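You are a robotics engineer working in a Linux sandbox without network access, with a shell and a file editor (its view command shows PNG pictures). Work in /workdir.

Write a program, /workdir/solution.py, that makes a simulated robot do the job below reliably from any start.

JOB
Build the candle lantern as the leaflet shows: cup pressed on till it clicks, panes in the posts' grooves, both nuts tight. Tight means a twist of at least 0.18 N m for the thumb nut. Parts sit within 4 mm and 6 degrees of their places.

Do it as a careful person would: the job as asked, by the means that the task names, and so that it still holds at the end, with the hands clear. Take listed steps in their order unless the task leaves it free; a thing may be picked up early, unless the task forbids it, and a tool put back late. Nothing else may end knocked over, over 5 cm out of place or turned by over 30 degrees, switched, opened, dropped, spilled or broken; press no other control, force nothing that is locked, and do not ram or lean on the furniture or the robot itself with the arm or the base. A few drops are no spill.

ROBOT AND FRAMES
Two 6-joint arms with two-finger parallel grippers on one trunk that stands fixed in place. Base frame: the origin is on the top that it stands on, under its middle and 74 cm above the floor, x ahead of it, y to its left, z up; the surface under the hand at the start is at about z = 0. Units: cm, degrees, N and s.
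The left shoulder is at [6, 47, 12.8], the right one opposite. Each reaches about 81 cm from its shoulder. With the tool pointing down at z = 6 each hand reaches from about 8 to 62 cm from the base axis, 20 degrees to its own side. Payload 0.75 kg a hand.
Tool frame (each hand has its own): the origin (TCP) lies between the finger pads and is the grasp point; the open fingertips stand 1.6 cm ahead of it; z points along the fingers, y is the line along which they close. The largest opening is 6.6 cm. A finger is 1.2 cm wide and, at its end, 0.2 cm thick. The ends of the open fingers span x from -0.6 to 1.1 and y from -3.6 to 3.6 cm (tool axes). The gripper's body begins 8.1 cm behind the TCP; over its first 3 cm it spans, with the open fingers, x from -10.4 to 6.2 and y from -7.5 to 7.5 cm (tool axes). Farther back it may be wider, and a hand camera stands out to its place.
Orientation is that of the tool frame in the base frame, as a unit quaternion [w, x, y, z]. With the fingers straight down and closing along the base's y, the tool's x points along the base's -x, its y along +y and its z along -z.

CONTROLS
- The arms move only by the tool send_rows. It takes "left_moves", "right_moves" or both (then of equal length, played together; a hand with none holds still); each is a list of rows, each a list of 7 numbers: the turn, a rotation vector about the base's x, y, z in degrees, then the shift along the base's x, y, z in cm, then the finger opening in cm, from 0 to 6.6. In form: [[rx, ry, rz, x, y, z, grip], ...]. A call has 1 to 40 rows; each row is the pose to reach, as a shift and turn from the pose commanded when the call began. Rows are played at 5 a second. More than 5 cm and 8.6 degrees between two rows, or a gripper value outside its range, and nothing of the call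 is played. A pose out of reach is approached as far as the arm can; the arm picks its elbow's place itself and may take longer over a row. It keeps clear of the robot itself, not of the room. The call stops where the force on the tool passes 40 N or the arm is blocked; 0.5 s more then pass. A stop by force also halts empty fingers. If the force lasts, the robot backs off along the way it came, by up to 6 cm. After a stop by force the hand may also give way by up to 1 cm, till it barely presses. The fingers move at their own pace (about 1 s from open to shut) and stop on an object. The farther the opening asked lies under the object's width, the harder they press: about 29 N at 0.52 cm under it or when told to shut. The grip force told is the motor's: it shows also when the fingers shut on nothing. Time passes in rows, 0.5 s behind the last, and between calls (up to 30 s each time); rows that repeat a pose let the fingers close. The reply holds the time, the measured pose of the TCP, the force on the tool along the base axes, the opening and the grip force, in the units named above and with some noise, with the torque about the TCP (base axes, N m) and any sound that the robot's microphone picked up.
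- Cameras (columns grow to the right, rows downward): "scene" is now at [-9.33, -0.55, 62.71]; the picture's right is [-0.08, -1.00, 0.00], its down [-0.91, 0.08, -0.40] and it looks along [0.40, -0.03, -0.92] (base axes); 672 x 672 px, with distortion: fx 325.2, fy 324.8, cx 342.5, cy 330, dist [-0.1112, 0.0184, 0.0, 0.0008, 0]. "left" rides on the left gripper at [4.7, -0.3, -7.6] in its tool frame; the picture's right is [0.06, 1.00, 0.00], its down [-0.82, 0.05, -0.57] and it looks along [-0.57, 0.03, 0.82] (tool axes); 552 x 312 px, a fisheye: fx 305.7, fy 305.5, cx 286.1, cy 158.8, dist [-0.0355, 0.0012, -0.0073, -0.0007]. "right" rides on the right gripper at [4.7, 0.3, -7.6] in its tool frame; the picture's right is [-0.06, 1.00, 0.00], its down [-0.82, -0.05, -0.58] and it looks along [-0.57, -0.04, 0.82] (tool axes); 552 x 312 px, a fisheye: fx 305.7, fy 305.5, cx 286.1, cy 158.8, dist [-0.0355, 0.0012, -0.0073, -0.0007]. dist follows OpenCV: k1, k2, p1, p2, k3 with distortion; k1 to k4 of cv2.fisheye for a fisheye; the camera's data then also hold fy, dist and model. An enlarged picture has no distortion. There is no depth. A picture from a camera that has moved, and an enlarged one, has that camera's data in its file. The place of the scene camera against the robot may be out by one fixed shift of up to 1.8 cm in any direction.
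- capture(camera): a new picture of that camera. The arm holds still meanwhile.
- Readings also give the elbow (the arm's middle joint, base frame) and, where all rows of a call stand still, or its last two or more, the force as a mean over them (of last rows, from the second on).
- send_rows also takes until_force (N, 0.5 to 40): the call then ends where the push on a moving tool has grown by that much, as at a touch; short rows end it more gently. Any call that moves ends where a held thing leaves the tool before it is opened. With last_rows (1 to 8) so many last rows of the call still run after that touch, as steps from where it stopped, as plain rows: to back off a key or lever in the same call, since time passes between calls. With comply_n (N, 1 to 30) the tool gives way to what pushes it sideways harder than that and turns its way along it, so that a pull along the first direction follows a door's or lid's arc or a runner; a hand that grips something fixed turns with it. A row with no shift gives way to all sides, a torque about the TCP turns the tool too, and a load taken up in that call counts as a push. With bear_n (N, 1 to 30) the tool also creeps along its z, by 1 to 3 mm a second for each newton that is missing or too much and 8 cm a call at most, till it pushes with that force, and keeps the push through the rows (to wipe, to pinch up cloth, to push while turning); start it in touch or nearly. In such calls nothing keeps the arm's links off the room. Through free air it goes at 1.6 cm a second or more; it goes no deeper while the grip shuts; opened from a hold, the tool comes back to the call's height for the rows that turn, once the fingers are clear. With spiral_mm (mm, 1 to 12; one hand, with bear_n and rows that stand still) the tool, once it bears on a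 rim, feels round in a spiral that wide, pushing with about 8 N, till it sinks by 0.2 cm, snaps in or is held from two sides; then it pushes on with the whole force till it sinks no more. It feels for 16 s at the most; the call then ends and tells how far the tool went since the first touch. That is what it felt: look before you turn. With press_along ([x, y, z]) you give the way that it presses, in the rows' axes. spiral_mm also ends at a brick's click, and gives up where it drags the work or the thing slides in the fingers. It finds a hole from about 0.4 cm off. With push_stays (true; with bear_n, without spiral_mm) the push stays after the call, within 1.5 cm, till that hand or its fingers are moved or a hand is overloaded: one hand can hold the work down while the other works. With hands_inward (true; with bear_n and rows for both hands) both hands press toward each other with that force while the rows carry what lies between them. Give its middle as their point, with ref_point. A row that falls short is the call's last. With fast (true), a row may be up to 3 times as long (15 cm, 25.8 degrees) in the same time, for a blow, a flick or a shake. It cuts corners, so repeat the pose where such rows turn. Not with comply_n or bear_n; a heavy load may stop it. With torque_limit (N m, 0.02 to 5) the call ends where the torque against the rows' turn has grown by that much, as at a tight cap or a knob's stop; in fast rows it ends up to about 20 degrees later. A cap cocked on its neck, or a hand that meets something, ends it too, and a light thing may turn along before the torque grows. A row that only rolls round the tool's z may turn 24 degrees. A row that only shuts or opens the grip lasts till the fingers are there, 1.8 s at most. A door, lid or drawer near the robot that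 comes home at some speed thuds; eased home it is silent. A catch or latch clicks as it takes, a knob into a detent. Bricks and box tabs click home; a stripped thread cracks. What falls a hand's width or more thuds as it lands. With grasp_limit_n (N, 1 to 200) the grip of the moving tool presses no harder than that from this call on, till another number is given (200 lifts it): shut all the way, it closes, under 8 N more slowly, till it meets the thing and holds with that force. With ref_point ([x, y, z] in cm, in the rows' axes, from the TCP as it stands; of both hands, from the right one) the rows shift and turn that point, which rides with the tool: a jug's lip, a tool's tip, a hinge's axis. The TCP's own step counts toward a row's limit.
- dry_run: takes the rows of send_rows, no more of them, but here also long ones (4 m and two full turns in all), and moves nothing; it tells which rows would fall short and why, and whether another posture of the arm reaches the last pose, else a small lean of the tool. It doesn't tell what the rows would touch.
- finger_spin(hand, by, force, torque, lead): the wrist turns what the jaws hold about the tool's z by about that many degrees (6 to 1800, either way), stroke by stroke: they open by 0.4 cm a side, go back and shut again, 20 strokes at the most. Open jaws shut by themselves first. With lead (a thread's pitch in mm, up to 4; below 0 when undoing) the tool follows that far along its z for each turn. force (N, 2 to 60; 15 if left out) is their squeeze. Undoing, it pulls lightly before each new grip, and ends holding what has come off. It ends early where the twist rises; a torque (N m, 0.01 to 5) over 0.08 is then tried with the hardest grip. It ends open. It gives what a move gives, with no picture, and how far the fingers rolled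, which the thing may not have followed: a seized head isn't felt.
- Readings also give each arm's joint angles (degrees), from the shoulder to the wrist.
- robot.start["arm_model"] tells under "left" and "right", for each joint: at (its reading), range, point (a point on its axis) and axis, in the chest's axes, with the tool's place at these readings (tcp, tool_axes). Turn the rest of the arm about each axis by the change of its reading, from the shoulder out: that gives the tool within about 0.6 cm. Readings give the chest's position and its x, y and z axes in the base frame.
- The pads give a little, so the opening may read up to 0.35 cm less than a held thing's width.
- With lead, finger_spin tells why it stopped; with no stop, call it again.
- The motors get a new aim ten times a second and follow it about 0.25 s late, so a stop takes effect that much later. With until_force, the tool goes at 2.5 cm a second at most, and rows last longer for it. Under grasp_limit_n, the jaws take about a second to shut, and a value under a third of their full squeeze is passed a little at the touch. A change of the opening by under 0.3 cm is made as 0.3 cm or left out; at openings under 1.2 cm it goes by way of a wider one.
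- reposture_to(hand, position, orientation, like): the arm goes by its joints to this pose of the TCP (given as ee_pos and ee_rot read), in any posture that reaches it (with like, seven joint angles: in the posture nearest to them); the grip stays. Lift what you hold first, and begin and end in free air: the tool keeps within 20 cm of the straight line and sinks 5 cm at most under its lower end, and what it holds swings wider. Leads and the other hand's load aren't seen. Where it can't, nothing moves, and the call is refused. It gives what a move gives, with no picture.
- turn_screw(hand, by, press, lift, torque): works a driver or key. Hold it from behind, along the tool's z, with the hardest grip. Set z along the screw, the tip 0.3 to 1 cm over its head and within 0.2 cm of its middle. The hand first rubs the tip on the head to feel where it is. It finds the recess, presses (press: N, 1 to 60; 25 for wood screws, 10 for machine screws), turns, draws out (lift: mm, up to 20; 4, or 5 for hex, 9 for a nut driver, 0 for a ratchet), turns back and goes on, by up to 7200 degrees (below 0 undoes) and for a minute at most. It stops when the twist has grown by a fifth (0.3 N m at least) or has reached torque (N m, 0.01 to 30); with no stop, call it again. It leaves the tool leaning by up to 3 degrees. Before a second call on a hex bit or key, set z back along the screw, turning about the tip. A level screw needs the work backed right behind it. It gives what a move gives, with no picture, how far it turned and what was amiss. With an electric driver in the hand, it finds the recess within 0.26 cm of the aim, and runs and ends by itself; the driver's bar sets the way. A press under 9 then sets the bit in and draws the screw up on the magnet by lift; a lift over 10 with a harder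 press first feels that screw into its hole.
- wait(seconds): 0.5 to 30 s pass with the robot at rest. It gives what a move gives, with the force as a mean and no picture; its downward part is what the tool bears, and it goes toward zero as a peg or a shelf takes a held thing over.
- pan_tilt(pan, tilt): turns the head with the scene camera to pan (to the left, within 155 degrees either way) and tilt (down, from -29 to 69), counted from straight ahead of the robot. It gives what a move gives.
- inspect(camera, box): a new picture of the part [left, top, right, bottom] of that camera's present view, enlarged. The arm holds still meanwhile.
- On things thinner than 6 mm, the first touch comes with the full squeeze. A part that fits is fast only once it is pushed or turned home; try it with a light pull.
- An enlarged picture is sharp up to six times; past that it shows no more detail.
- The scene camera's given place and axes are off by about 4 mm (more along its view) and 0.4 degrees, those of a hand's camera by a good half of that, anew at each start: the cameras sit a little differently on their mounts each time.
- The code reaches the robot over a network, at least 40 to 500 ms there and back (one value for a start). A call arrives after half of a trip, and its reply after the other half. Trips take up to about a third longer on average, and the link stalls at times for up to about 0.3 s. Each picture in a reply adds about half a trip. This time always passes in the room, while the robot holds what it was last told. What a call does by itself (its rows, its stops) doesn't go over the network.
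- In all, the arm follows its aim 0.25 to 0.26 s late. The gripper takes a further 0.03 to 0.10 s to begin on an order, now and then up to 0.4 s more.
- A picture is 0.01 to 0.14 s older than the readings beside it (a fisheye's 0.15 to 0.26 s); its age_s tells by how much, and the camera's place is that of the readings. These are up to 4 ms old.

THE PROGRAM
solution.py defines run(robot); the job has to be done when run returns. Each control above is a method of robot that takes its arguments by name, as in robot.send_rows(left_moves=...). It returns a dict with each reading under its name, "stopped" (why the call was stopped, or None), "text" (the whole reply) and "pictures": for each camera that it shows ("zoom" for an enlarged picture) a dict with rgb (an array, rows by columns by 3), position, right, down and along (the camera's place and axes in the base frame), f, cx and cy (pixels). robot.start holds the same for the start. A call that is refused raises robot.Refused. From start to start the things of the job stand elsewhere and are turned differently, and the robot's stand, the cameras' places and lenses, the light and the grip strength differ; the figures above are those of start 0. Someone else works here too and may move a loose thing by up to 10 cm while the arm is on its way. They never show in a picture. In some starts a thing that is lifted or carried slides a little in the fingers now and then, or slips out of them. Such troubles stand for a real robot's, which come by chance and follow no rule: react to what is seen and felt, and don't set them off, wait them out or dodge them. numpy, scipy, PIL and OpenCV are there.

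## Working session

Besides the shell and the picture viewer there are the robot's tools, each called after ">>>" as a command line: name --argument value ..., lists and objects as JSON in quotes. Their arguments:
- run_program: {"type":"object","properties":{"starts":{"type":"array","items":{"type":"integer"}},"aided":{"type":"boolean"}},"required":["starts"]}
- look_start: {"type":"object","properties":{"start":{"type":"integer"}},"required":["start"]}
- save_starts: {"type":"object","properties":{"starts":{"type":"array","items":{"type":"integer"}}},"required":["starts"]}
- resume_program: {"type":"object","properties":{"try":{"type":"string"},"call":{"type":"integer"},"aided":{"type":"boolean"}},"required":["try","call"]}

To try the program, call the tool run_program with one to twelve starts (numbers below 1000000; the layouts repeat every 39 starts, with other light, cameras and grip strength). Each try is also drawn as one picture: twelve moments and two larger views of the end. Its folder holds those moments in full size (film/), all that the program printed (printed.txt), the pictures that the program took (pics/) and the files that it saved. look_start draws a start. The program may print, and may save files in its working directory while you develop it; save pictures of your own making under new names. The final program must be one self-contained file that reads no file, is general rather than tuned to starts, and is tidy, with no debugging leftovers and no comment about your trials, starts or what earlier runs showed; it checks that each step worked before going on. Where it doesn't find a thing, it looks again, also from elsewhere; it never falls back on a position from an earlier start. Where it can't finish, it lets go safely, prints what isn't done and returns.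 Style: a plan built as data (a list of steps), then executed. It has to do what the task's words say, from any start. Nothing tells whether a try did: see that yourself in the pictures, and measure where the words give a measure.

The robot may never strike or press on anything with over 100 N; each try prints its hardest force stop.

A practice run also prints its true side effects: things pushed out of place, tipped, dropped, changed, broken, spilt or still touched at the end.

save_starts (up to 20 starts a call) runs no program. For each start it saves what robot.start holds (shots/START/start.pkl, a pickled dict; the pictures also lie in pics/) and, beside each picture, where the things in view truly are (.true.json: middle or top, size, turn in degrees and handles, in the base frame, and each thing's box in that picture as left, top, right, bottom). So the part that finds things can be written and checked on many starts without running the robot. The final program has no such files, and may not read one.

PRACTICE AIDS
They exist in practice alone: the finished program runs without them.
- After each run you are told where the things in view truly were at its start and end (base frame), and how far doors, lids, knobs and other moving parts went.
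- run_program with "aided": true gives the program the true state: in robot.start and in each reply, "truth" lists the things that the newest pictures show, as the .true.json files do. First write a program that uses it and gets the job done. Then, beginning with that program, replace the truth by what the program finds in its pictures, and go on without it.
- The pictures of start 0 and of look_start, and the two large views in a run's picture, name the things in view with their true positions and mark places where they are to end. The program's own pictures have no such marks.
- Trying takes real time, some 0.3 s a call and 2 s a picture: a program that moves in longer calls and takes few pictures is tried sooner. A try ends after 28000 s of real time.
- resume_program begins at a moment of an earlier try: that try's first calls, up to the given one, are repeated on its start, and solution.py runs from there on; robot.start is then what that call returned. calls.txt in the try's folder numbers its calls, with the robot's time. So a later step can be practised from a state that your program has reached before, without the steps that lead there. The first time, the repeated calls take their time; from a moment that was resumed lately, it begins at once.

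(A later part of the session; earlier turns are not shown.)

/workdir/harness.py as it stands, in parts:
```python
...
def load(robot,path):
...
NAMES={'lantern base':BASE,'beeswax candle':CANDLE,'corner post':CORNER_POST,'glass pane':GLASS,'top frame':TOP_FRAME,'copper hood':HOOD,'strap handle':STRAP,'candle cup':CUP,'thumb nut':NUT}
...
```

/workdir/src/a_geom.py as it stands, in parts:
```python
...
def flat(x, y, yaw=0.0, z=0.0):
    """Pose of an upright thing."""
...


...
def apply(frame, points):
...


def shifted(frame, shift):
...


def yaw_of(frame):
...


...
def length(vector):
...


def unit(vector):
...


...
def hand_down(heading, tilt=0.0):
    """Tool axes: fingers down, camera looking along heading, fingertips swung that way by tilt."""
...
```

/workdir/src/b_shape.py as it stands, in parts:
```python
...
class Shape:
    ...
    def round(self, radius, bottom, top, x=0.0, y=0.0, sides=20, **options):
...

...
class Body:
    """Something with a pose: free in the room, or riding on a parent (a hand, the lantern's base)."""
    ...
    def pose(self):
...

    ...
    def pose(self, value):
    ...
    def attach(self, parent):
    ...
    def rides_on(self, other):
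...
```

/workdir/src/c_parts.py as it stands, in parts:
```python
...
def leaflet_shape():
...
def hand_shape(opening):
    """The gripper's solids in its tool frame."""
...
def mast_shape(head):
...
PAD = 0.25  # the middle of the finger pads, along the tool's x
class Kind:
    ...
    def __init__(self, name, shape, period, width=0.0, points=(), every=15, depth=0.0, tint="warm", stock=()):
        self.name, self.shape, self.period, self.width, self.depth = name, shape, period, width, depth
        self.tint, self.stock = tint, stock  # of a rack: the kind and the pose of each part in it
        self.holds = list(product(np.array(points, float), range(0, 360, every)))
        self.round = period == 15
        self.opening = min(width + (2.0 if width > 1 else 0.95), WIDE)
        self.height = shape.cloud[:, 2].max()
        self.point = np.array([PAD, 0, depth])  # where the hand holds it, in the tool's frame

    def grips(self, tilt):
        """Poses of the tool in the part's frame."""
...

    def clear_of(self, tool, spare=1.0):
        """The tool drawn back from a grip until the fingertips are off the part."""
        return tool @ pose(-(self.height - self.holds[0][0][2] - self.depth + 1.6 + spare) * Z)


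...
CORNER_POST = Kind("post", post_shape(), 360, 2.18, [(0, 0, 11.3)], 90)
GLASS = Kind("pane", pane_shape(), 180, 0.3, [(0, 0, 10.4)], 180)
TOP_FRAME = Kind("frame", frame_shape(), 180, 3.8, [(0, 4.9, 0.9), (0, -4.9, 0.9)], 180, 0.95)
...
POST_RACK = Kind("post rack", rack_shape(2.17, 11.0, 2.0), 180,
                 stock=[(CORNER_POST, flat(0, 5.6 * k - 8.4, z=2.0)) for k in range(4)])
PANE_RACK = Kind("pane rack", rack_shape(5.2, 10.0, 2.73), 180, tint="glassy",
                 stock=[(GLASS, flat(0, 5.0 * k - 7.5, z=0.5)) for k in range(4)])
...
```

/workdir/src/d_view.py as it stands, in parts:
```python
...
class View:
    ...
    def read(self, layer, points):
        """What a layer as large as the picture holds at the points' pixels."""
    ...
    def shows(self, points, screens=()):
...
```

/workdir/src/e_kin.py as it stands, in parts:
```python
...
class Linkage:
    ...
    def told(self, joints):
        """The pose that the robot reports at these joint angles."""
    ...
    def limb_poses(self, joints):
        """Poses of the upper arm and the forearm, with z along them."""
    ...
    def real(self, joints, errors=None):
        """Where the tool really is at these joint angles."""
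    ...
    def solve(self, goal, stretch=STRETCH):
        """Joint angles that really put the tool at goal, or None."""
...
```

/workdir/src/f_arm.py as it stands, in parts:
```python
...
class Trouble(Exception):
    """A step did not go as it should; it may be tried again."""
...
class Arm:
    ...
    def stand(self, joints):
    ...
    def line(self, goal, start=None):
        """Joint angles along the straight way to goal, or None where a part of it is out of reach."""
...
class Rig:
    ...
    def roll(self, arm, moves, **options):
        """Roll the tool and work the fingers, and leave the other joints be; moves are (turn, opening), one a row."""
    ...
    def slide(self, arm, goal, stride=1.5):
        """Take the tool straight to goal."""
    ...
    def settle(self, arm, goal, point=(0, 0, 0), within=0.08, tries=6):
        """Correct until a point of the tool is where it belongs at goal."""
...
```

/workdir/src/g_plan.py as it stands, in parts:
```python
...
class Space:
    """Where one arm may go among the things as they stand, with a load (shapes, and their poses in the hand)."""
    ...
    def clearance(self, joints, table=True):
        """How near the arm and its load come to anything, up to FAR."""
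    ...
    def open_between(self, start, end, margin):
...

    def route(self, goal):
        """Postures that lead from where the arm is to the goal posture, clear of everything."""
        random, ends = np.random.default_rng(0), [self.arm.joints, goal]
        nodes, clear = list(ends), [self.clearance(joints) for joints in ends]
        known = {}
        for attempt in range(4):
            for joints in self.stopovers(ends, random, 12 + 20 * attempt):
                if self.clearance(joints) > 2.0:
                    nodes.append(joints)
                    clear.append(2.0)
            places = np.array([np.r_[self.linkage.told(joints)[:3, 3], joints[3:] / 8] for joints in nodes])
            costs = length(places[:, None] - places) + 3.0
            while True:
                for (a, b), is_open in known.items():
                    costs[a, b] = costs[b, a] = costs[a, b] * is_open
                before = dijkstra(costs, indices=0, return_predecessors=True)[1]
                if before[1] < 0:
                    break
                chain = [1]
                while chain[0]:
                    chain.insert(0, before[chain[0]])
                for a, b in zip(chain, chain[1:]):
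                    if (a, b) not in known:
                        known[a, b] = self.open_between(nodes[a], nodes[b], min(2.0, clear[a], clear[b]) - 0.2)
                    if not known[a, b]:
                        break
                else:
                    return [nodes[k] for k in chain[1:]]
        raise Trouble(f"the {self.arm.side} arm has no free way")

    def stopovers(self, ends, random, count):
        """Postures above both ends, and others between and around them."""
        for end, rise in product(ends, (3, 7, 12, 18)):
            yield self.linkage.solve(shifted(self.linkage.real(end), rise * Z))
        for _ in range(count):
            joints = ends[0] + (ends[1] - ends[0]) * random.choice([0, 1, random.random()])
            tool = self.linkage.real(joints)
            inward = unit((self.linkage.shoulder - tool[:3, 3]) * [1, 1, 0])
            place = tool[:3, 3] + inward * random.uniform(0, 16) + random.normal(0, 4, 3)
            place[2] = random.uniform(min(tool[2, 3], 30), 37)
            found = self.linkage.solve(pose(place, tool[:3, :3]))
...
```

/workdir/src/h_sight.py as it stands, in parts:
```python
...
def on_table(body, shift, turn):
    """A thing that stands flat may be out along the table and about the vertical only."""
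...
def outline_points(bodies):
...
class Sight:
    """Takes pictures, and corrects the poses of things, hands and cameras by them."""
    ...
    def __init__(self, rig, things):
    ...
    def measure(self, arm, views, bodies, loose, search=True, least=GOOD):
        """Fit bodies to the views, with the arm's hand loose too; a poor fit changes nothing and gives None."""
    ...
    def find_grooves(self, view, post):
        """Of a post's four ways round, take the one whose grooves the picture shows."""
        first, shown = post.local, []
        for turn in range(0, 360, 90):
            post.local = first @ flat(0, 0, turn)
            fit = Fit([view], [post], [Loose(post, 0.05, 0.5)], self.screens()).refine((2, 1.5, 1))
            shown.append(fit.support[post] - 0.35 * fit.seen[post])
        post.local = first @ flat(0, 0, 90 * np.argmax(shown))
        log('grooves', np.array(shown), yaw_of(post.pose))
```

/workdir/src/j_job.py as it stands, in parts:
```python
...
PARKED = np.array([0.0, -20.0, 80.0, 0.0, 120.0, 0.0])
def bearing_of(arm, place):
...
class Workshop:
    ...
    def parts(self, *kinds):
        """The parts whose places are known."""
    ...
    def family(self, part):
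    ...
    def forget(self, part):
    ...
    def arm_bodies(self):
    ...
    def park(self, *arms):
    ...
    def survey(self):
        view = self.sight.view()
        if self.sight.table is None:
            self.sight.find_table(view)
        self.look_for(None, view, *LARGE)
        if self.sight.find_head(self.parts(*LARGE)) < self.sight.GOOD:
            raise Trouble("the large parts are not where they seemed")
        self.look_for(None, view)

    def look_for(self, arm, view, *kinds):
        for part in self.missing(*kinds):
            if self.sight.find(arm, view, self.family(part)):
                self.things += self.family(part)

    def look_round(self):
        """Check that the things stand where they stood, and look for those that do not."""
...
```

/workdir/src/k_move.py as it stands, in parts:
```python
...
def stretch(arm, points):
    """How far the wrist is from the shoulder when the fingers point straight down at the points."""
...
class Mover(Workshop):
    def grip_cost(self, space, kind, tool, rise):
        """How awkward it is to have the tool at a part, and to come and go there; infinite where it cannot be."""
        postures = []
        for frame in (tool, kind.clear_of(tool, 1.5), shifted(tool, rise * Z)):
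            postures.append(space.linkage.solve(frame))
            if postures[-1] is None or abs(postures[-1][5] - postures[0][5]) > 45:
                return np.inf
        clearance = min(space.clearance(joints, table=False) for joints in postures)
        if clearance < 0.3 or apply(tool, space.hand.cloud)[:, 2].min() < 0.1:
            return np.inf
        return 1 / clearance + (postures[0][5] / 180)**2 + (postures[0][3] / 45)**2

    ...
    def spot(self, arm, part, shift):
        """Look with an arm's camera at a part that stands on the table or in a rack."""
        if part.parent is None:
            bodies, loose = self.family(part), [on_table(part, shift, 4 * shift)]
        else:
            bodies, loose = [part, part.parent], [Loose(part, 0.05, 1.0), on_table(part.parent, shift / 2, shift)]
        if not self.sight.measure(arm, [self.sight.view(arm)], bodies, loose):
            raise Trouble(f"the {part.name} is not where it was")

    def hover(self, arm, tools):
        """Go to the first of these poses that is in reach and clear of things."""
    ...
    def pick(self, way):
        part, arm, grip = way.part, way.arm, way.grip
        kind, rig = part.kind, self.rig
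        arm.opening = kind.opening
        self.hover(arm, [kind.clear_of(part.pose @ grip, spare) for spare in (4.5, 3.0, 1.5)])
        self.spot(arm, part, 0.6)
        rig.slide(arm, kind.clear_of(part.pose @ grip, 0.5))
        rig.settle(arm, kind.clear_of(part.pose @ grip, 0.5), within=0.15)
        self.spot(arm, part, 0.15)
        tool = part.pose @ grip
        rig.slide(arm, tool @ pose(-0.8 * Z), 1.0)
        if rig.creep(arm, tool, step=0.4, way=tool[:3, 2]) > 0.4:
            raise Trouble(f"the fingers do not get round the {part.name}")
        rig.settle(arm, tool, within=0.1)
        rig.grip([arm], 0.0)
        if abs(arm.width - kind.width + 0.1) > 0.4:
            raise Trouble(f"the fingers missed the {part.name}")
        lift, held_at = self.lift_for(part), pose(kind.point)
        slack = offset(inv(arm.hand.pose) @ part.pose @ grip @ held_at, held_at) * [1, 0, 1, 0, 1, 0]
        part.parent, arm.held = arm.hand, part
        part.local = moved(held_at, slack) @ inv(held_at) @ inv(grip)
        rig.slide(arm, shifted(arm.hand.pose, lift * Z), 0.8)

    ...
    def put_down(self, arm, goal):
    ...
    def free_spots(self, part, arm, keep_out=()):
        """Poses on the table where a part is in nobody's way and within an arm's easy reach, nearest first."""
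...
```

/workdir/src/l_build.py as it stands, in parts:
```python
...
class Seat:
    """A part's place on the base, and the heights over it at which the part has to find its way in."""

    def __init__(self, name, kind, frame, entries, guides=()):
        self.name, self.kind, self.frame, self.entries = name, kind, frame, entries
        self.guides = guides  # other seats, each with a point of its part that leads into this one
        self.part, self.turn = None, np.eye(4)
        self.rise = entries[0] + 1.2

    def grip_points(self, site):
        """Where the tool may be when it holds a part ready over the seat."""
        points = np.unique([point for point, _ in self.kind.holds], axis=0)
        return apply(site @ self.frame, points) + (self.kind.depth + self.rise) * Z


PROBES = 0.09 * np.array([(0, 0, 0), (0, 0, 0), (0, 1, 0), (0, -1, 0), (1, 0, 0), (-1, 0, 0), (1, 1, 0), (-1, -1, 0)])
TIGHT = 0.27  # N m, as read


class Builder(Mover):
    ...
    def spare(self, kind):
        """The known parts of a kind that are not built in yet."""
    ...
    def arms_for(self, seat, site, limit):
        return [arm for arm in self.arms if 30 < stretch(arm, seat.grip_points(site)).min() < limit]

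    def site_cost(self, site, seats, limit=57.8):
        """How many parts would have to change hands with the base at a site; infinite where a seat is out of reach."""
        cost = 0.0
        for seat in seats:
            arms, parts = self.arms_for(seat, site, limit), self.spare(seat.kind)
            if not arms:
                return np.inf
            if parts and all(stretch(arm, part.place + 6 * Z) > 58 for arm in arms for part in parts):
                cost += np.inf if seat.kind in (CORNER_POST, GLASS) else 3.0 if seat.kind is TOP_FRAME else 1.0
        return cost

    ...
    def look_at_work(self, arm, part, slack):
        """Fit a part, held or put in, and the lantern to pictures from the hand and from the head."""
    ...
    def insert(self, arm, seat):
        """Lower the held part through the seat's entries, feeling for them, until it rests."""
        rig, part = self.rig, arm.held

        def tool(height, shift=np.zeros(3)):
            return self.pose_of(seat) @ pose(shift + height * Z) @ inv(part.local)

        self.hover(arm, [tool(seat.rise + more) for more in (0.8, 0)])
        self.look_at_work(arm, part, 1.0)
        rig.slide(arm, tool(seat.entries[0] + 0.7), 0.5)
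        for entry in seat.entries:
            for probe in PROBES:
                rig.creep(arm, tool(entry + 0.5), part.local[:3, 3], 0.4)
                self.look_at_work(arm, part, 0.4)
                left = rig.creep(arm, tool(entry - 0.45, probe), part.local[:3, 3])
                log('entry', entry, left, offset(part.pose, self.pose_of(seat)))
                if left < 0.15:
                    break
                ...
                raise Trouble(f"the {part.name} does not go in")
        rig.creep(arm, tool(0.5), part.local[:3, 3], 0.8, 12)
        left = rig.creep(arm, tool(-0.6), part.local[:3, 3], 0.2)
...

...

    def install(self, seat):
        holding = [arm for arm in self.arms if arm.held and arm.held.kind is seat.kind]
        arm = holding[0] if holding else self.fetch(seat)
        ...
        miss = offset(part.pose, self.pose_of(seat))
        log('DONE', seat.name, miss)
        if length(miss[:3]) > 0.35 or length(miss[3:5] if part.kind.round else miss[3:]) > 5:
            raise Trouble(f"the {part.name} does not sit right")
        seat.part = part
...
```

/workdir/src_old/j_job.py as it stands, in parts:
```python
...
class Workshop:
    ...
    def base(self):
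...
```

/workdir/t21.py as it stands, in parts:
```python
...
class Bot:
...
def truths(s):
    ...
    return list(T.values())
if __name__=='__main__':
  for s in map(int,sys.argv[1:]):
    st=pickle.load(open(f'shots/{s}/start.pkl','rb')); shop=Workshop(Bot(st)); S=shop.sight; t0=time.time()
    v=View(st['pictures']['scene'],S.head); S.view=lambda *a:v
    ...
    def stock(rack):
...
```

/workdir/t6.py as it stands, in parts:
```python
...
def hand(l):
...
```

```bash
cd /workdir && python - <<'EOF'
p='src/l_build.py'; s=open(p).read()
s=s.replace('''    def __init__(self, name, kind, frame, entries, guides=()):
        self.name, self.kind, self.frame, self.entries = name, kind, frame, entries
''','''    def __init__(self, name, kind, frame, entries, guides=(), thread=0.0):
        self.name, self.kind, self.frame, self.entries = name, kind, frame, entries
        self.thread = thread  # how far over the seat a thread may stop the part
''')
s=s.replace("rig.creep(arm, tool(0.5), part.local[:3, 3], 0.8, 12)","rig.creep(arm, tool(min(0.5 + seat.thread, entry - 0.4)), part.local[:3, 3], 0.8, 12)")
s=s.replace('''        log('DONE', seat.name, miss)
''','''        log('DONE', seat.name, miss)
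        miss[2] -= np.clip(miss[2], 0, seat.thread)
''')
s+='''
    # ------------------------------------------------------------ screwing

    def nut_grip(self, arm, seat):
        """The tool's pose on a nut in the middle of the widest roll that it has room for, and that roll."""
        place = apply(self.base.pose, (*seat.frame[:2, 3], seat.part.local[2, 3] + 2.0))
        space = self.space(arm, [seat.part, *self.arm_bodies()], opening=AJAR)
        bearing = bearing_of(arm, place)
        joints = arm.linkage.solve(pose(place, hand_down(bearing)))
        if joints is not None:
            rolls = np.arange(-160, 161, 10)
            room = np.array([space.clearance(joints + roll * np.eye(6)[5]) for roll in rolls])
            for count in (9, 8, 7, 6, 5, 4):
                least = np.lib.stride_tricks.sliding_window_view(room, count).min(1)
                if least.max() > 0.2:
                    first = least.argmax()
                    return pose(place, hand_down(bearing - rolls[first:first + count].mean())), 10.0 * (count - 1)
        raise Trouble(f"the {arm.side} hand has no room to turn the {seat.name}")

    def gap_under(self, seat):
        deck = self.parts(TOP_FRAME)[0]
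        return apply(inv(deck.pose), seat.part.place)[2] - FRAME - FOOT

    def screw(self, seat, gap=0.0):
        """Run a nut down, stroke by stroke, till it is gap over the strap; with no gap, till it is tight."""
        rig, nut = self.rig, seat.part
        arm = min(self.arms, key=lambda arm: stretch(arm, nut.place))
        arm.opening = AJAR
        tool, span = self.nut_grip(arm, seat)
        self.hover(arm, [NUT.clear_of(tool, 1.5)])
        self.look_at_work(arm, nut, 1.0)
        for _ in range(16):
            left = self.gap_under(seat) - gap
            log('screw', seat.name, round(left, 2), span)
            if gap and left < 0.03:
                break
            tool = shifted(self.nut_grip(arm, seat)[0], 0 * Z)
            rig.slide(arm, tool)
            rig.settle(arm, tool)
            rig.roll(arm, [(-span / 4, AJAR)] * 2)
            advance = span / 360 * PITCH
            quick = min(6, round((left - (0 if gap else 0.12)) / advance))
            tight = False
            for _ in range(quick if quick > 0 else 3):
                tight = self.stroke(arm, span, quick > 0)
                if tight:
                    break
                nut.local = shifted(nut.local, -advance * Z)
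            rig.roll(arm, [(span / 4, AJAR)] * 2 + [(0, AJAR)] * 2)
            self.look_at_work(arm, nut, 1.0)
            if tight:
                break
        else:
            raise Trouble(f"the {seat.name} does not come tight")
        rig.slide(arm, NUT.clear_of(arm.hand.pose, 1.5))

    def stroke(self, arm, span, quick):
        """Shut the fingers, roll, open and roll back; gives whether the nut came tight."""
        rig, rolled = self.rig, 0.0
        moves = [(0, 0.0)] * 2
        while rolled < span - 1:
            turn = span if quick else 4.0
            rig.roll(arm, moves + [(turn / (4 if quick else 1), 0.0)] * (4 if quick else 1) + [(0, 0.0)])
            rolled, moves = rolled + turn, []
            log('   twist', rolled, arm.moment, 'w', arm.width, 'lag', (arm.aim - arm.joints)[5].round(2))
            if arm.moment[2] > TIGHT:
                break
        tight = arm.moment[2] > TIGHT
        rig.roll(arm, [(0, AJAR)] * (1 + tight) + [(-rolled / 4, AJAR)] * 4)
        return tight

    # ------------------------------------------------------------ trouble, and the end

    def back_off(self, arm):
        """Draw a hand out of the work: an empty one along its fingers, a full one upward."""
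        if arm.held and arm.width < arm.held.kind.width * 0.5:
            self.forget(arm.held)
            arm.held.attach(None)
            arm.held = None
        if not arm.held and arm.opening < arm.width + 0.3 and arm.opening < WIDE:
            self.rig.grip([arm], min(arm.width + 1.0, WIDE))
        for _ in range(10):
            way = Z if arm.held else -arm.hand.pose[:3, 2]
            path = arm.line(shifted(arm.hand.pose, 2 * way))
            if path is None or self.space(arm).clearance(arm.joints) > 1.2:
                break
            self.rig.drive({arm: path}, 0.8)

    def regroup(self):
        for arm in self.arms:
            self.back_off(arm)
        self.park(*[arm for arm in self.arms if not arm.held])
        if self.sight.table is not None:
            self.look_round()

    def finish(self, seats):
        """Take the hands away, and see that each part sits where it belongs."""
        self.park()
        view = self.sight.view(None, outline_points(self.family(self.base)))
        if not self.sight.measure(None, [view], self.family(self.base), [on_table(self.base, 0.3, 1)]):
            raise Trouble("the lantern does not look right")

    def give_up(self):
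        for arm in self.arms:
            if arm.held:
                self.put_down(arm, next(self.free_spots(arm.held, arm)))
        self.park()
'''
s=s.replace("TIGHT = 0.27  # N m, as read\n","TIGHT = 0.3  # the twist, as read in N m, that a nut is brought to\nAJAR = 3.4   # the opening in which the fingers go back round a nut\n")
open(p,'w').write(s)
p='src/j_job.py'; s=open(p).read()
s=s.replace('''        self.look_for(None, view)

    def look_for(''','''        self.look_for(None, view)
        posts = self.parts(CORNER_POST)
        view = self.sight.view(None, outline_points(posts or [self.base]))
        for post in posts:
            self.sight.find_grooves(view, post)

    def look_for(''')
open(p,'w').write(s)
p='src/k_move.py'; s=open(p).read()
s=s.replace('''        if not self.sight.measure(arm, [self.sight.view(arm)], bodies, loose):
            raise Trouble(f"the {part.name} is not where it was")
''','''        view = self.sight.view(arm)
        if not self.sight.measure(arm, [view], bodies, loose):
            raise Trouble(f"the {part.name} is not where it was")
        if part.kind is CORNER_POST and self.sight.find_grooves(view, part):
            raise Trouble("the post's grooves face another way")
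''')
open(p,'w').write(s)
p='src/h_sight.py'; s=open(p).read()
s=s.replace('''        """Of a post's four ways round, take the one whose grooves the picture shows."""''','''        """Of a post's four ways round, take the one whose grooves the picture shows; gives whether that is news."""''')
s=s.replace('''        log('grooves', np.array(shown), yaw_of(post.pose))
''','''        log('grooves', np.array(shown), yaw_of(post.pose))
        return np.argmax(shown) > 0
''')
open(p,'w').write(s)
EOF
cat > src/m_plan.py <<'EOF'


# ---------------------------------------------------------------- the plan

def make_plan():
    """The steps, each a name, a method of the builder and its arguments, in the leaflet's order."""
    top, deck = BOARD + POST, BOARD + POST + FRAME
    cup = Seat("cup", CUP, flat(0, 0, 0, BOARD), [0.7])
    candle = Seat("candle", CANDLE, flat(0, 0, 0, BOARD + 1.4), [2.0])
    posts = [Seat(f"post {k + 1}", CORNER_POST, flat(a * SOCKET, b * SOCKET, 180 + 90 * k, BOARD), [TENON])
             for k, (a, b) in enumerate(CORNERS)]
    panes = [Seat(f"pane {k + 1}", GLASS, flat(0, 0, 90 * k) @ flat(0, SOCKET, 0, BOARD), [POST + TENON, POST],
                  [(posts[k], (0.7, 0, POST)), (posts[(k + 1) % 4], (0, 0.7, POST))]) for k in range(4)]
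    frame = Seat("top frame", TOP_FRAME, flat(0, 0, 0, top), [ROD_TOP - top, TENON])
    hood = Seat("hood", HOOD, flat(0, 0, 0, deck - 0.8), [0.8], [(frame, 3 * X), (frame, -3 * X)])
    strap = Seat("strap", STRAP, flat(0, 0, 0, deck), [ROD_TOP - deck])
    nuts = [Seat(f"nut {k + 1}", NUT, flat(x, 0, 0, deck + FOOT), [ROD_TOP - deck - FOOT], thread=1.0)
            for k, x in enumerate((ROD, -ROD))]
    lower, upper = [cup, candle, *posts], [*panes, frame, hood, strap, *nuts]
    return [
        ("clear the view", Builder.wake),
        ("find the parts", Builder.survey),
        ("learn the arms' errors", Builder.calibrate),
        ("find the hidden parts", Builder.search),
        ("stand the base within reach of the posts", Builder.place_base, lower),
        *[(f"put in the {seat.name}", Builder.install, seat) for seat in lower],
        ("stand the base within reach of the panes", Builder.place_base, upper),
        *[(f"put in the {seat.name}", Builder.install, seat) for seat in upper],
        # A nut tightened alone would lever the frame off the posts, so the first waits just above the strap.
        ("run nut 1 down", Builder.screw, nuts[0], 0.12),
        ("tighten nut 2", Builder.screw, nuts[1]),
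        ("tighten nut 1", Builder.screw, nuts[0]),
        ("make sure of nut 2", Builder.screw, nuts[1]),
        ("check the lantern", Builder.finish, lower + upper),
    ]


def carry_out(builder, step, tries=5):
    """Do a step, regrouping after each trouble; gives whether it is done."""
    name, action, *arguments = step
    for attempt in range(tries):
        try:
            if attempt:
                builder.regroup()
            action(builder, *arguments)
            return True
        except (Trouble, builder.rig.robot.Refused) as trouble:
            print(f"{name}: {trouble}")
    return False


def run(robot):
    builder, plan = Builder(robot), make_plan()
    for number, step in enumerate(plan):
        if not carry_out(builder, step):
            carry_out(builder, ("let go", Builder.give_up), 2)
            print("not done:", "; ".join(name for name, *_ in plan[number:]))
            return
    print("the lantern is built")
EOF
cat > dry.py <<'EOF'
"""offline planner check: perfect robot, no pictures"""
from dev import *
import dev
from t21 import truths,Bot,NAMES
OUT=[]
def log(*a):
    if a[0] in('WAY','SHIFT','CARRY'): OUT.append(' '.join(str(x) for x in a))
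dev.log=log
class Ref(Exception): pass
def drive(self,paths,stride=3.0,rest=2,**o):
    for arm,path in paths.items():
        arm.hand.shape=hand_shape(round(arm.width if arm.opening==0 else arm.opening,1))
        if arm.opening: arm.width=arm.opening
        arm.stand(path[-1]); arm.aim=arm.joints
def grip(self,arms,opening,**o):
    for arm in arms:
        arm.opening=opening
        arm.width=opening or (0.5 if len(arms)>1 else min(SH[0].parts(),key=lambda p:length(apply(p.pose,p.kind.holds[0][0] if p.kind.holds else (0,0,99))-arm.hand.place) if p.kind is not TOP_FRAME else abs(length(p.place-arm.hand.place)-5.2)+0.5).kind.width-0.1)
        arm.hand.shape=hand_shape(round(arm.width,1))
def creep(self,arm,goal,point=(0,0,0),step=0.3,push=7.0,way=-Z):
    if step==0.2: goal=shifted(goal,0.6*Z)
    if step==0.25: goal=shifted(goal,1.0*Z)
    self.slide(arm,goal); return 0
Rig.drive=drive; Rig.grip=grip; Rig.creep=creep; Rig.roll=lambda s,a,m,**k:None
Sight.view=lambda *a:None; Sight.measure=lambda *a,**k:True; Sight.find_grooves=lambda *a:False
Builder.click_home=lambda *a:None; Builder.look_round=lambda s:None; Builder.look_for=lambda *a:None
def screw(self,seat,gap=0):
    arm = min(self.arms, key=lambda arm: stretch(arm, seat.part.place)); tool,span=self.nut_grip(arm,seat); self.hover(arm,[NUT.clear_of(tool,1.5)])
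    if span<80: OUT.append('span %d'%span)
Builder.screw=screw
SH=[None]
LAY=json.load(open('layouts.json'))
def build(s,seed=0):
    st=pickle.load(open(f'shots/{s}/start.pkl','rb')); bot=Bot(st); bot.Refused=Ref; b=Builder(bot); SH[0]=b; r=np.random.default_rng(s+100*seed)
    b.sight.table=np.array([(-12,-62),(80,-62),(80,66),(-12,66)],np.float32)[:,None]
    b.things[-1].shape=mast_shape(np.array([-9,0,62.]))
    for a in b.arms:
        a.linkage.errors[:6]=r.normal(0,[.7,.7,.7,2,2,2.5])*(seed>0); a.stand(PARKED)
    T=LAY[str(s)]; P=lambda k:[t for t in T if NAMES[t['name']] is k]
    for k in (*LARGE,*SMALL[:-1]):
        if k.stock: [p for p in b.kit if p.kind is k][0].pose=flat(*np.mean([t['centre'][:2] for t in P(k.stock[0][0])],0))
        else:
            for p,t in zip([p for p in b.kit if p.kind is k],P(k)): p.pose=flat(*t['centre'][:2],t['yaw'])
    for p,y in zip([p for p in b.kit if p.kind is CORNER_POST],(180,-90,0,-90)): p.local=p.local@flat(0,0,y)
    b.things+=b.kit
    far=max(t['centre'][0]+(t['size'][0]/2 if 0 else 0) for t in T if abs(t['centre'][1]-b.base.place[1])<22)
    b.things.append(Body('leaflet',leaflet_shape(),flat(max(55,b.base.place[0]+17,far+5),b.base.place[1])))
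    return b
if __name__=='__main__':
  seed=int(sys.argv[1])
  for s in map(int,sys.argv[2:]):
    t0=time.time(); b=build(s,seed); OUT.clear(); ok='ok'
    for name,action,*args in make_plan()[2:]:
        try: action(b,*args) if name!="find the hidden parts" else None
        except Trouble as e: ok='FAIL %s: %s'%(name,e); break
    ways=[o.split() for o in OUT if o.startswith('WAY')]
    print(s,ok,'%.0fs'%(time.time()-t0),''.join(w[-2][0] for w in ways),'max',max([(float(w[-1]),w[1]) for w in ways] or [0]),'|',' | '.join(o for o in OUT if not o.startswith('WAY')).replace('  ',' ').replace('  ',' '),flush=True)
EOF
python - <<'EOF'
import json,sys
sys.path.insert(0,'/workdir')
from t21 import truths
L={s:truths(s) for s in range(39)}
print([ (s,len(T)) for s,T in L.items() if len(T)!=16])
json.dump(L,open('/workdir/layouts.json','w'))
EOF
timeout 500 python dry.py 0 5 0
```

```text
[]
5 FAIL put in the post 1: there is no way to bring the post to its seat 11s rl max (1.2, 'cup') | CARRY 0.3 [27. 4.5] 30.0 13 1.5 [35, 35] []
0 FAIL put in the post 4: the left arm has no free way 18s llllll max (1.5, 'post') | CARRY 1.4 [22.5 4.5] 165.0 -20 1.5 [35, 35] ['candle'] | SHIFT candle left 0.8 [12. 5.4 0. ] [ 8. 14. 0.]
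```

```bash
cd /workdir && cat > t24.py <<'EOF'
from dry import *
import traceback
s=int(sys.argv[1]); b=build(s,int(sys.argv[2]) if len(sys.argv)>2 else 0)
def near(sp,arm,j):
    tool=sp.linkage.real(j); T=[t for t in b.things if t not in b.arm_bodies()]
    mv=[('hand',sp.hand,tool)]+[('load',s,tool@l) for s,l in sp.load]+[('limb',l.shape,f) for l,f in zip(arm.limbs,sp.linkage.limb_poses(j))]
    return [(n,t.name,round(g,2)) for n,s,f in mv for t in b.things if t not in(arm.hand,*arm.limbs) and not t.rides_on(arm.hand) and not(n=='limb' and t is arm.pedestal) and (g:=gap(s,f,t.shape,t.pose))<2]
_route=Space.route
def route(self,goal):
    try: return _route(self,goal)
    except Trouble:
        for j in(self.arm.joints,goal): print(j,self.linkage.real(j)[:3,3],self.clearance(j),near(self,self.arm,j))
        raise
Space.route=route
for name,action,*args in make_plan()[2:]:
    try: action(b,*args) if name!="find the hidden parts" else None
    except Trouble as e: print(name,e); break
print(OUT)
if 'no way to bring' in str(e if 'e' in dir() else 'no way to bring') and isinstance(args[0],Seat):
    seat=args[0]
    for part in b.spare(seat.kind):
      for arm in b.arms:
        sp=b.space(arm,[part,*b.arm_bodies()],opening=seat.kind.opening)
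        G=seat.kind.grips(0)[::max(1,len(seat.kind.holds)//4)]
        print(arm.side,part.place,np.array([b.grip_cost(sp,seat.kind,part.pose@g,3.5) for g in G]),np.array([b.grip_cost(sp,seat.kind,b.base.pose@seat.frame@g,seat.rise) for g in G]))
EOF
python t24.py 5; python t24.py 0
```

```text
put in the post 1 there is no way to bring the post to its seat
['CARRY 0.3 [27.   4.5] 30.0 13 1.5 [35, 35] []', 'WAY cup right 1.2', 'WAY candle left 1.2']
left [42.5 13.6  2. ] [1.86 0.6  1.33 0.95] [inf inf inf inf]
right [42.5 13.6  2. ] [inf inf inf inf] [1.07 0.52 1.42 0.98]
left [42.5 19.2  2. ] [0.61 1.32 1.02 1.9 ] [inf inf inf inf]
right [42.5 19.2  2. ] [inf inf inf inf] [1.07 0.52 1.42 0.98]
left [42.5 24.8  2. ] [1.31 0.98 1.96 0.63] [inf inf inf inf]
right [42.5 24.8  2. ] [inf inf inf inf] [1.07 0.52 1.42 0.98]
left [42.5 30.4  2. ] [0.53 1.3  0.93 2.02] [inf inf inf inf]
right [42.5 30.4  2. ] [inf inf inf inf] [1.07 0.52 1.42 0.98]
[-36.16   6.82  92.97   0.    80.21  53.84] [37.5  23.95 16.8 ] 2.000000000000006 []
[ -67.46   35.52   48.32    0.     96.16 -142.46] [25.96 -1.14 17.  ] 1.5292303129880365 [('load', 'cup', np.float64(1.53))]
put in the post 4 the left arm has no free way
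["CARRY 1.4 [22.5  4.5] 165.0 -20 1.5 [35, 35] ['candle']", 'SHIFT candle left 0.8 [12.   5.4  0. ] [ 8. 14.  0.]', 'WAY cup left 1.3', 'WAY candle left 0.8', 'WAY post 1 left 1.1', 'WAY post 2 left 1.0', 'WAY post 3 left 1.0', 'WAY post 4 left 1.5']
left [37.5 24.2  5.5] [0.49 0.44 0.89 1.04] [1.06 1.53  inf 0.88]
right [37.5 24.2  5.5] [inf inf inf inf] [0.43 1.33  inf 1.  ]
```

```bash
cd /workdir && python - <<'EOF'
p='src/g_plan.py'; s=open(p).read()
a=s.index('    def route(self, goal):')
s=s[:a]+'''    def route(self, goal):
        """Postures that lead from where the arm is to the goal posture, clear of everything."""
        random, ends = np.random.default_rng(0), [self.arm.joints, goal]
        nodes, clear = list(ends), [self.clearance(joints) for joints in ends]
        for margin, count in ((2.0, 15), (2.0, 40), (1.4, 40), (1.0, 60), (0.7, 80)):
            for joints in self.stopovers(ends, random, count):
                if self.clearance(joints) > margin:
                    nodes.append(joints)
                    clear.append(margin)
            places = np.array([np.r_[self.linkage.told(joints)[:3, 3], joints[3:] / 8] for joints in nodes])
            costs, tested = length(places[:, None] - places) + 3.0, set()
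            for _ in range(150):
                before = dijkstra(costs, indices=0, return_predecessors=True)[1]
                if before[1] < 0:
                    break
                chain = [1]
                while chain[0]:
                    chain.insert(0, before[chain[0]])
                for a, b in sorted(set(zip(chain, chain[1:])) - tested):
                    tested.add((a, b))
                    if not self.open_between(nodes[a], nodes[b], min(margin, clear[a], clear[b]) - 0.2):
                        costs[a, b] = costs[b, a] = 0
                        break
                else:
                    return [nodes[k] for k in chain[1:]]
        raise Trouble(f"the {self.arm.side} arm has no free way")

    def stopovers(self, ends, random, count):
        """Postures above both ends, beside them, and high up between them."""
        for end, rise in product(ends, random.uniform((2, 6, 10, 15), (4, 8, 14, 20))):
            yield self.linkage.solve(shifted(self.linkage.real(end), rise * Z))
        for _ in range(count):
            joints = ends[0] + (ends[1] - ends[0]) * random.choice([0, 1, random.random()])
            tool = self.linkage.real(joints)
            inward = unit((self.linkage.shoulder - tool[:3, 3]) * [1, 1, 0])
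            if random.random() < 0.6:
                place = tool[:3, 3] + inward * random.uniform(0, 16) + random.normal(0, 4, 3)
                place[2] = random.uniform(min(tool[2, 3], 30), 37)
            else:
                place = tool[:3, 3] + rot(random.uniform(-130, 130) * Z) @ inward * random.uniform(4, 20)
                place[2] += random.uniform(0, 6)
            found = self.linkage.solve(pose(place, tool[:3, :3]))
            if found is not None and abs(found[5] - joints[5]) < 90:
                yield found
'''
open(p,'w').write(s)
p='src/c_parts.py'; s=open(p).read()
s=s.replace('''        self.point = np.array([PAD, 0, depth])  # where the hand holds it, in the tool's frame
''','''        self.point = np.array([PAD, 0, depth])  # where the hand holds it, in the tool's frame
        self.overlap = self.height - points[0][2] - depth + 1.6 if points else 0.0  # of the fingers and the part
''')
s=s.replace("return tool @ pose(-(self.height - self.holds[0][0][2] - self.depth + 1.6 + spare) * Z)","return tool @ pose(-(self.overlap + spare) * Z)")
s=s.replace("def clear_of(self, tool, spare=1.0):","def clear_of(self, tool, spare=0.8):")
open(p,'w').write(s)
p='src/k_move.py'; s=open(p).read()
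s=s.replace("for frame in (tool, kind.clear_of(tool, 1.5), shifted(tool, rise * Z)):","for frame in (tool, kind.clear_of(tool), shifted(tool, rise * Z)):")
s=s.replace("for spare in (4.5, 3.0, 1.5)]","for spare in (4.5, 3.0, 1.8, 0.8)]")
open(p,'w').write(s)
p='src/l_build.py'; s=open(p).read()
s=s.replace('''        """Where the tool may be when it holds a part ready over the seat."""
        points = np.unique([point for point, _ in self.kind.holds], axis=0)
        return apply(site @ self.frame, points) + (self.kind.depth + self.rise) * Z
''','''        """The highest places that the tool may have to reach over the seat."""
        return apply(site @ self.frame, self.kind.points) + (self.kind.depth + max(self.rise, self.kind.overlap + 0.8)) * Z
''')
s=s.replace('''        return [arm for arm in self.arms if 30 < stretch(arm, seat.grip_points(site)).min() < limit]
''','''        """The arms that reach a seat and, for a part that cannot stand on the table, also its rack."""
        racked = [part for part in self.spare(seat.kind) if part.parent in self.parts(POST_RACK, PANE_RACK)]
        return [arm for arm in self.arms if 30 < stretch(arm, seat.grip_points(site)).min() < limit
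                and all(stretch(arm, part.place + 12 * Z) < 60 for part in racked)]
''')
s=s.replace('''cost += np.inf if seat.kind in (CORNER_POST, GLASS) else 3.0 if seat.kind is TOP_FRAME else 1.0''','''cost += 3.0 if seat.kind is TOP_FRAME else 1.0''')
s=s.replace('''    def install(self, seat):
''','''    def install(self, seats):
        """Fill one of these seats, the hardest to reach first."""
        seat = max((seat for seat in seats if seat.part is None), key=lambda seat: min(
            [stretch(arm, seat.grip_points(self.base.pose)).min() for arm in self.arms_for(seat, self.base.pose, 59)] or [0]))
''')
open(p,'w').write(s)
p='src/c_parts.py'; s=open(p).read()
s=s.replace('''        self.holds = list(product(np.array(points, float), range(0, 360, every)))
''','''        self.points = np.array(points, float)
        self.holds = list(product(self.points, range(0, 360, every)))
''')
open(p,'w').write(s)
p='src/m_plan.py'; s=open(p).read()
s=s.replace('''        *[(f"put in the {seat.name}", Builder.install, seat) for seat in lower],
''','''        ("press the cup on", Builder.install, [cup]),
        ("put the candle in", Builder.install, [candle]),
        *[(f"put post {k + 1} in", Builder.install, posts) for k in range(4)],
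''')
s=s.replace('''        *[(f"put in the {seat.name}", Builder.install, seat) for seat in upper],
''','''        *[(f"slide pane {k + 1} in", Builder.install, panes) for k in range(4)],
        ("put the top frame on", Builder.install, [frame]),
        ("put the hood in", Builder.install, [hood]),
        ("put the strap on", Builder.install, [strap]),
        *[(f"set nut {k + 1} on its rod", Builder.install, nuts) for k in range(2)],
''')
open(p,'w').write(s)
EOF
sed -i 's/if .no way to bring.*$/if isinstance(args[0],list) and action is Builder.install:/; s/    seat=args\[0\]/    seat=[x for x in args[0] if x.part is None][0]/' t24.py
export OMP_NUM_THREADS=1; (timeout 560 python dry.py 0 $(seq 0 2 22) > /tmp/a.txt 2>&1 & timeout 560 python dry.py 0 $(seq 1 2 23) > /tmp/b.txt 2>&1; wait); cat /tmp/a.txt /tmp/b.txt | sort -n
```

```text
0 FAIL put the top frame on: there is no way to move the frame 27s llllllrrrr max (3.3, 'pane') | CARRY 1.3 [21. 6.] 165.0 -20 1.5 [35, 35] ['candle'] | SHIFT candle left 0.8 [12. 5.4 0. ] [ 8. 14. 0.] | CARRY 4.5 [18. -9.] 165.0 0 1.5 [35, 35] ['nut'] | SHIFT nut right 1.5 [11.8 -4.2 0. ] [ 8. -18. 0.]
1 FAIL put the strap on: there is no way to move the strap 20s llllllrrrrrr max (3.9, 'pane') | SHIFT cup left 3.3 [36.1 -6.9 0. ] [46. 12. 0.] | CARRY 4.3 [ 22.5 -19.5] 75.0 -9 1.5 [35, 35] ['hood'] | SHIFT hood right 0.8 [15.7 -1.1 0. ] [ 8. -16. 0.] | SHIFT frame left 1.1 [32.1 40.2 0. ] [26. 2. 0.]
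2 FAIL put the top frame on: there is no way to move the frame 34s llllllrrrr max (3.3, 'pane') | SHIFT cup left 1.4 [ 6.9 -15.4 0. ] [ 8. 16. 0.] | SHIFT candle right 4.5 [ 47.4 -20.9 0. ] [14. 18. 0.] | CARRY 4.4 [19.5 -9. ] 15.0 16 1.5 [35, 35] ['hood'] | SHIFT hood right 1.0 [ 28.1 -14.6 0. ] [ 30. -46. 0.]
3 ok 25s llllllrrrrrrrrr max (3.8, 'pane') | CARRY 1.3 [30. 9.] 105.0 14 1.5 [35, 35] [] | SHIFT cup left 1.5 [55.4 11. 0. ] [46. 16. 0.] | CARRY 5.7 [ 15. -19.5] 105.0 0 3.5 [35, 35] ['hood', 'strap'] | SHIFT strap right 1.0 [ 31.9 -18.5 0. ] [ 34. -26. 0.] | SHIFT hood right 0.8 [ 18.1 -25. 0. ] [ 30. -44. 0.] | SHIFT frame left 1.0 [29.2 44.3 0. ] [28. 0. 0.] | SHIFT nut right 2.2 [ 24.2 -11.8 0. ] [ 32. -16. 0.] | SHIFT nut left 1.4 [37.8 23.3 0. ] [36. -6. 0.] | span 70 | span 70
4 FAIL put the top frame on: there is no way to move the frame 22s llllllrrrr max (3.8, 'pane') | CARRY 1.4 [37.5 13.5] 45.0 -45 1.5 [35, 35] [] | SHIFT cup left 2.1 [32.5 -9.2 0. ] [10. 18. 0.] | CARRY 4.3 [ 15. -12.] 45.0 0 1.5 [35, 35] ['strap'] | SHIFT strap right 2.7 [36.9 -2.7 0. ] [ 36. -16. 0.]
5 ok 23s rlllllrrrrlrrrr max (3.4, 'pane') | CARRY 0.8 [22.5 6. ] 120.0 103 3.5 [35, 35] [] | CARRY 3.3 [15. -7.5] 45.0 -75 1.5 [35, 35] [] | SHIFT nut right 2.7 [ 24.4 -13.4 0. ] [ 28. -18. 0.] | span 60 | span 60
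6 FAIL put the top frame on: there is no way to move the frame 19s llllllrrrr max (3.4, 'pane') | CARRY 1.3 [27. 6.] 120.0 6 1.5 [35, 35] [] | SHIFT candle right 1.4 [ -0.2 -20.8 0. ] [ 8. 14. 0.] | CARRY 4.3 [18. -7.5] 105.0 -15 1.5 [35, 35] ['hood'] | SHIFT hood right 0.8 [ 9.3 -9. 0. ] [42. -8. 0.]
7 FAIL put the strap on: there is no way to move the strap 21s llllllrrrrrr max (3.8, 'pane') | CARRY 0.3 [37.5 15. ] 105.0 15 1.5 [35, 35] [] | CARRY 5.3 [ 18. -15.] 105.0 0 1.5 [35, 35] ['hood', 'strap'] | SHIFT strap right 1.0 [ 24.5 -17.7 0. ] [ 28. -28. 0.] | SHIFT hood right 0.9 [31.4 -6.8 0. ] [ 32. -36. 0.] | SHIFT frame left 1.1 [31.4 37.2 0. ] [18. 6. 0.]
8 FAIL put the top frame on: there is no way to move the frame 24s llllllrrrr max (3.4, 'pane') | CARRY 2.4 [28.5 7.5] 45.0 -37 1.5 [35, 35] ['cup'] | SHIFT cup left 0.8 [24.4 -0.4 0. ] [28. 26. 0.] | SHIFT candle right 8.8 [ 30.4 -26.3 0. ] [24. 20. 0.] | CARRY 4.3 [21. -9.] 45.0 0 1.5 [35, 35] ['strap'] | SHIFT strap right 0.8 [ 23.8 -19.6 0. ] [ 20. -26. 0.]
9 FAIL put post 2 in: the left arm has no free way 13s llll max (1.3, 'post') | CARRY 0.3 [31.5 9. ] 30.0 -55 1.5 [35, 35] []
10 FAIL put the top frame on: there is no way to move the frame 19s llllllrrrr max (3.3, 'pane') | SHIFT cup left 2.5 [48.4 2.8 0. ] [44. 10. 0.] | SHIFT candle right 3.1 [ 19.5 -25.1 0. ] [ 8. 16. 0.] | CARRY 3.3 [22.5 -9. ] 15.0 -2 1.5 [35, 35] []
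11 FAIL put the top frame on: there is no way to move the frame 20s lrllllrrrr max (3.5, 'pane') | CARRY 1.3 [18. 4.5] 75.0 9 1.5 [35, 35] ['hood'] | SHIFT hood right 0.8 [18.7 -1.3 0. ] [ 10. -18. 0.] | CARRY 4.5 [21. -9.] 60.0 -15 1.5 [35, 35] ['hood'] | SHIFT hood right 0.8 [ 10. -18. 0.] [ 8. -22. 0.]
12 FAIL put the top frame on: there is no way to move the frame 20s llllllrrrr max (3.8, 'pane') | CARRY 2.3 [15. 21.] 105.0 13 6.0 [35, 35] ['candle'] | SHIFT candle left 0.9 [31.2 6.3 0. ] [10. 4. 0.] | CARRY 4.3 [18. -7.5] 105.0 0 1.5 [35, 35] ['hood'] | SHIFT hood right 0.8 [26.6 -1.8 0. ] [ 26. -32. 0.]
13 FAIL put the top frame on: there is no way to move the frame 19s llllllrrrr max (3.5, 'pane') | CARRY 0.3 [34.5 12. ] 60.0 1 1.5 [35, 35] [] | SHIFT candle left 4.1 [38.1 34.1 0. ] [30. 28. 0.] | CARRY 4.7 [ 19.5 -12. ] 60.0 0 3.5 [35, 35] ['hood'] | SHIFT hood right 0.9 [ 10.3 -11. 0. ] [ 30. -40. 0.]
14 FAIL put the top frame on: there is no way to move the frame 17s lrllllrrrr max (3.5, 'pane') | CARRY 1.3 [19.5 4.5] 75.0 8 1.5 [35, 35] ['cup'] | SHIFT cup left 0.8 [17.3 10.2 0. ] [10. 18. 0.] | CARRY 3.4 [ 22.5 -10.5] 75.0 0 1.5 [35, 35] []
15 FAIL put the top frame on: there is no way to move the frame 22s lrllllrrrr max (3.4, 'pane') | CARRY 1.3 [19.5 3. ] 15.0 -85 1.5 [35, 35] ['strap'] | SHIFT strap right 0.9 [17.7 1.7 0. ] [ 18. -20. 0.] | CARRY 4.2 [15. -9.] 30.0 15 6.0 [35, 35] []
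16 ok 35s llllllrrrrrrrrr max (3.3, 'pane') | CARRY 2.3 [28.5 9. ] 15.0 17 1.5 [35, 35] ['cup'] | SHIFT cup left 0.8 [15.5 6.5 0. ] [ 8. 16. 0.] | SHIFT candle right 3.1 [ 17.8 -18.8 0. ] [ 8. 16. 0.] | CARRY 4.9 [ 15. -21.] 135.0 120 1.5 [35, 35] ['hood'] | SHIFT hood right 1.1 [26.1 -7.5 0. ] [38. -8. 0.] | SHIFT frame left 0.9 [19.4 28.3 0. ] [24. 0. 0.] | SHIFT nut right 1.6 [ 62.5 -29.2 0. ] [ 50. -42. 0.]
17 ok 23s lrllllrrrrrrrrr max (3.3, 'pane') | CARRY 1.2 [15. 6.] 120.0 17 6.0 [35, 35] [] | CARRY 5.2 [ 16.5 -12. ] 120.0 0 6.0 [35, 35] ['hood'] | SHIFT hood right 0.8 [ 28.2 -17.5 0. ] [ 30. -24. 0.] | SHIFT frame left 1.0 [24.3 28.4 0. ] [40. -4. 0.] | SHIFT nut right 4.2 [24.1 -3.4 0. ] [ 36. -10. 0.] | span 70 | span 70
18 FAIL stand the base within reach of the posts: the base cannot be brought within reach 12s  max 0 | 
19 FAIL put the top frame on: there is no way to move the frame 14s llllllrrrr max (3.3, 'pane') | CARRY 0.3 [25.5 9. ] 150.0 2 1.5 [35, 35] [] | CARRY 3.3 [18. -7.5] 135.0 -15 1.5 [35, 35] []
20 FAIL stand the base within reach of the posts: the base cannot be brought within reach 2s  max 0 | 
21 FAIL put the top frame on: there is no way to move the frame 25s llllllrrrr max (3.3, 'pane') | CARRY 1.3 [30. 7.5] 120.0 43 1.5 [35, 35] [] | SHIFT candle right 10.0 [ 33.5 -23.2 0. ] [40. 12. 0.] | CARRY 4.3 [21. -9.] 120.0 0 1.5 [35, 35] ['hood'] | SHIFT hood right 0.8 [ 17.4 -10.5 0. ] [ 24. -28. 0.]
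22 ok 27s rrllllrrrrlrrrr max (3.4, 'pane') | CARRY 2.3 [18. 4.5] 15.0 -78 1.5 [35, 35] ['nut', 'nut'] | SHIFT nut right 1.1 [17.4 -6.1 0. ] [ 16. -24. 0.] | SHIFT nut right 1.0 [15.9 9.3 0. ] [ 40. -10. 0.] | CARRY 5.2 [15. -7.5] 45.0 30 6.0 [35, 35] ['hood'] | SHIFT hood right 0.8 [ 4.9 -19.1 0. ] [ 30. -40. 0.] | span 60 | span 60
23 FAIL put the top frame on: there is no way to move the frame 28s llllllrrrr max (3.9, 'pane') | CARRY 1.3 [36. 13.5] 15.0 -7 1.5 [35, 35] [] | SHIFT candle right 6.3 [ 27.6 -33.9 0. ] [20. 20. 0.] | CARRY 4.9 [ 21. -10.5] 45.0 30 3.5 [35, 35] ['strap'] | SHIFT strap right 1.3 [27.8 -3.9 0. ] [ 14. -24. 0.]
```

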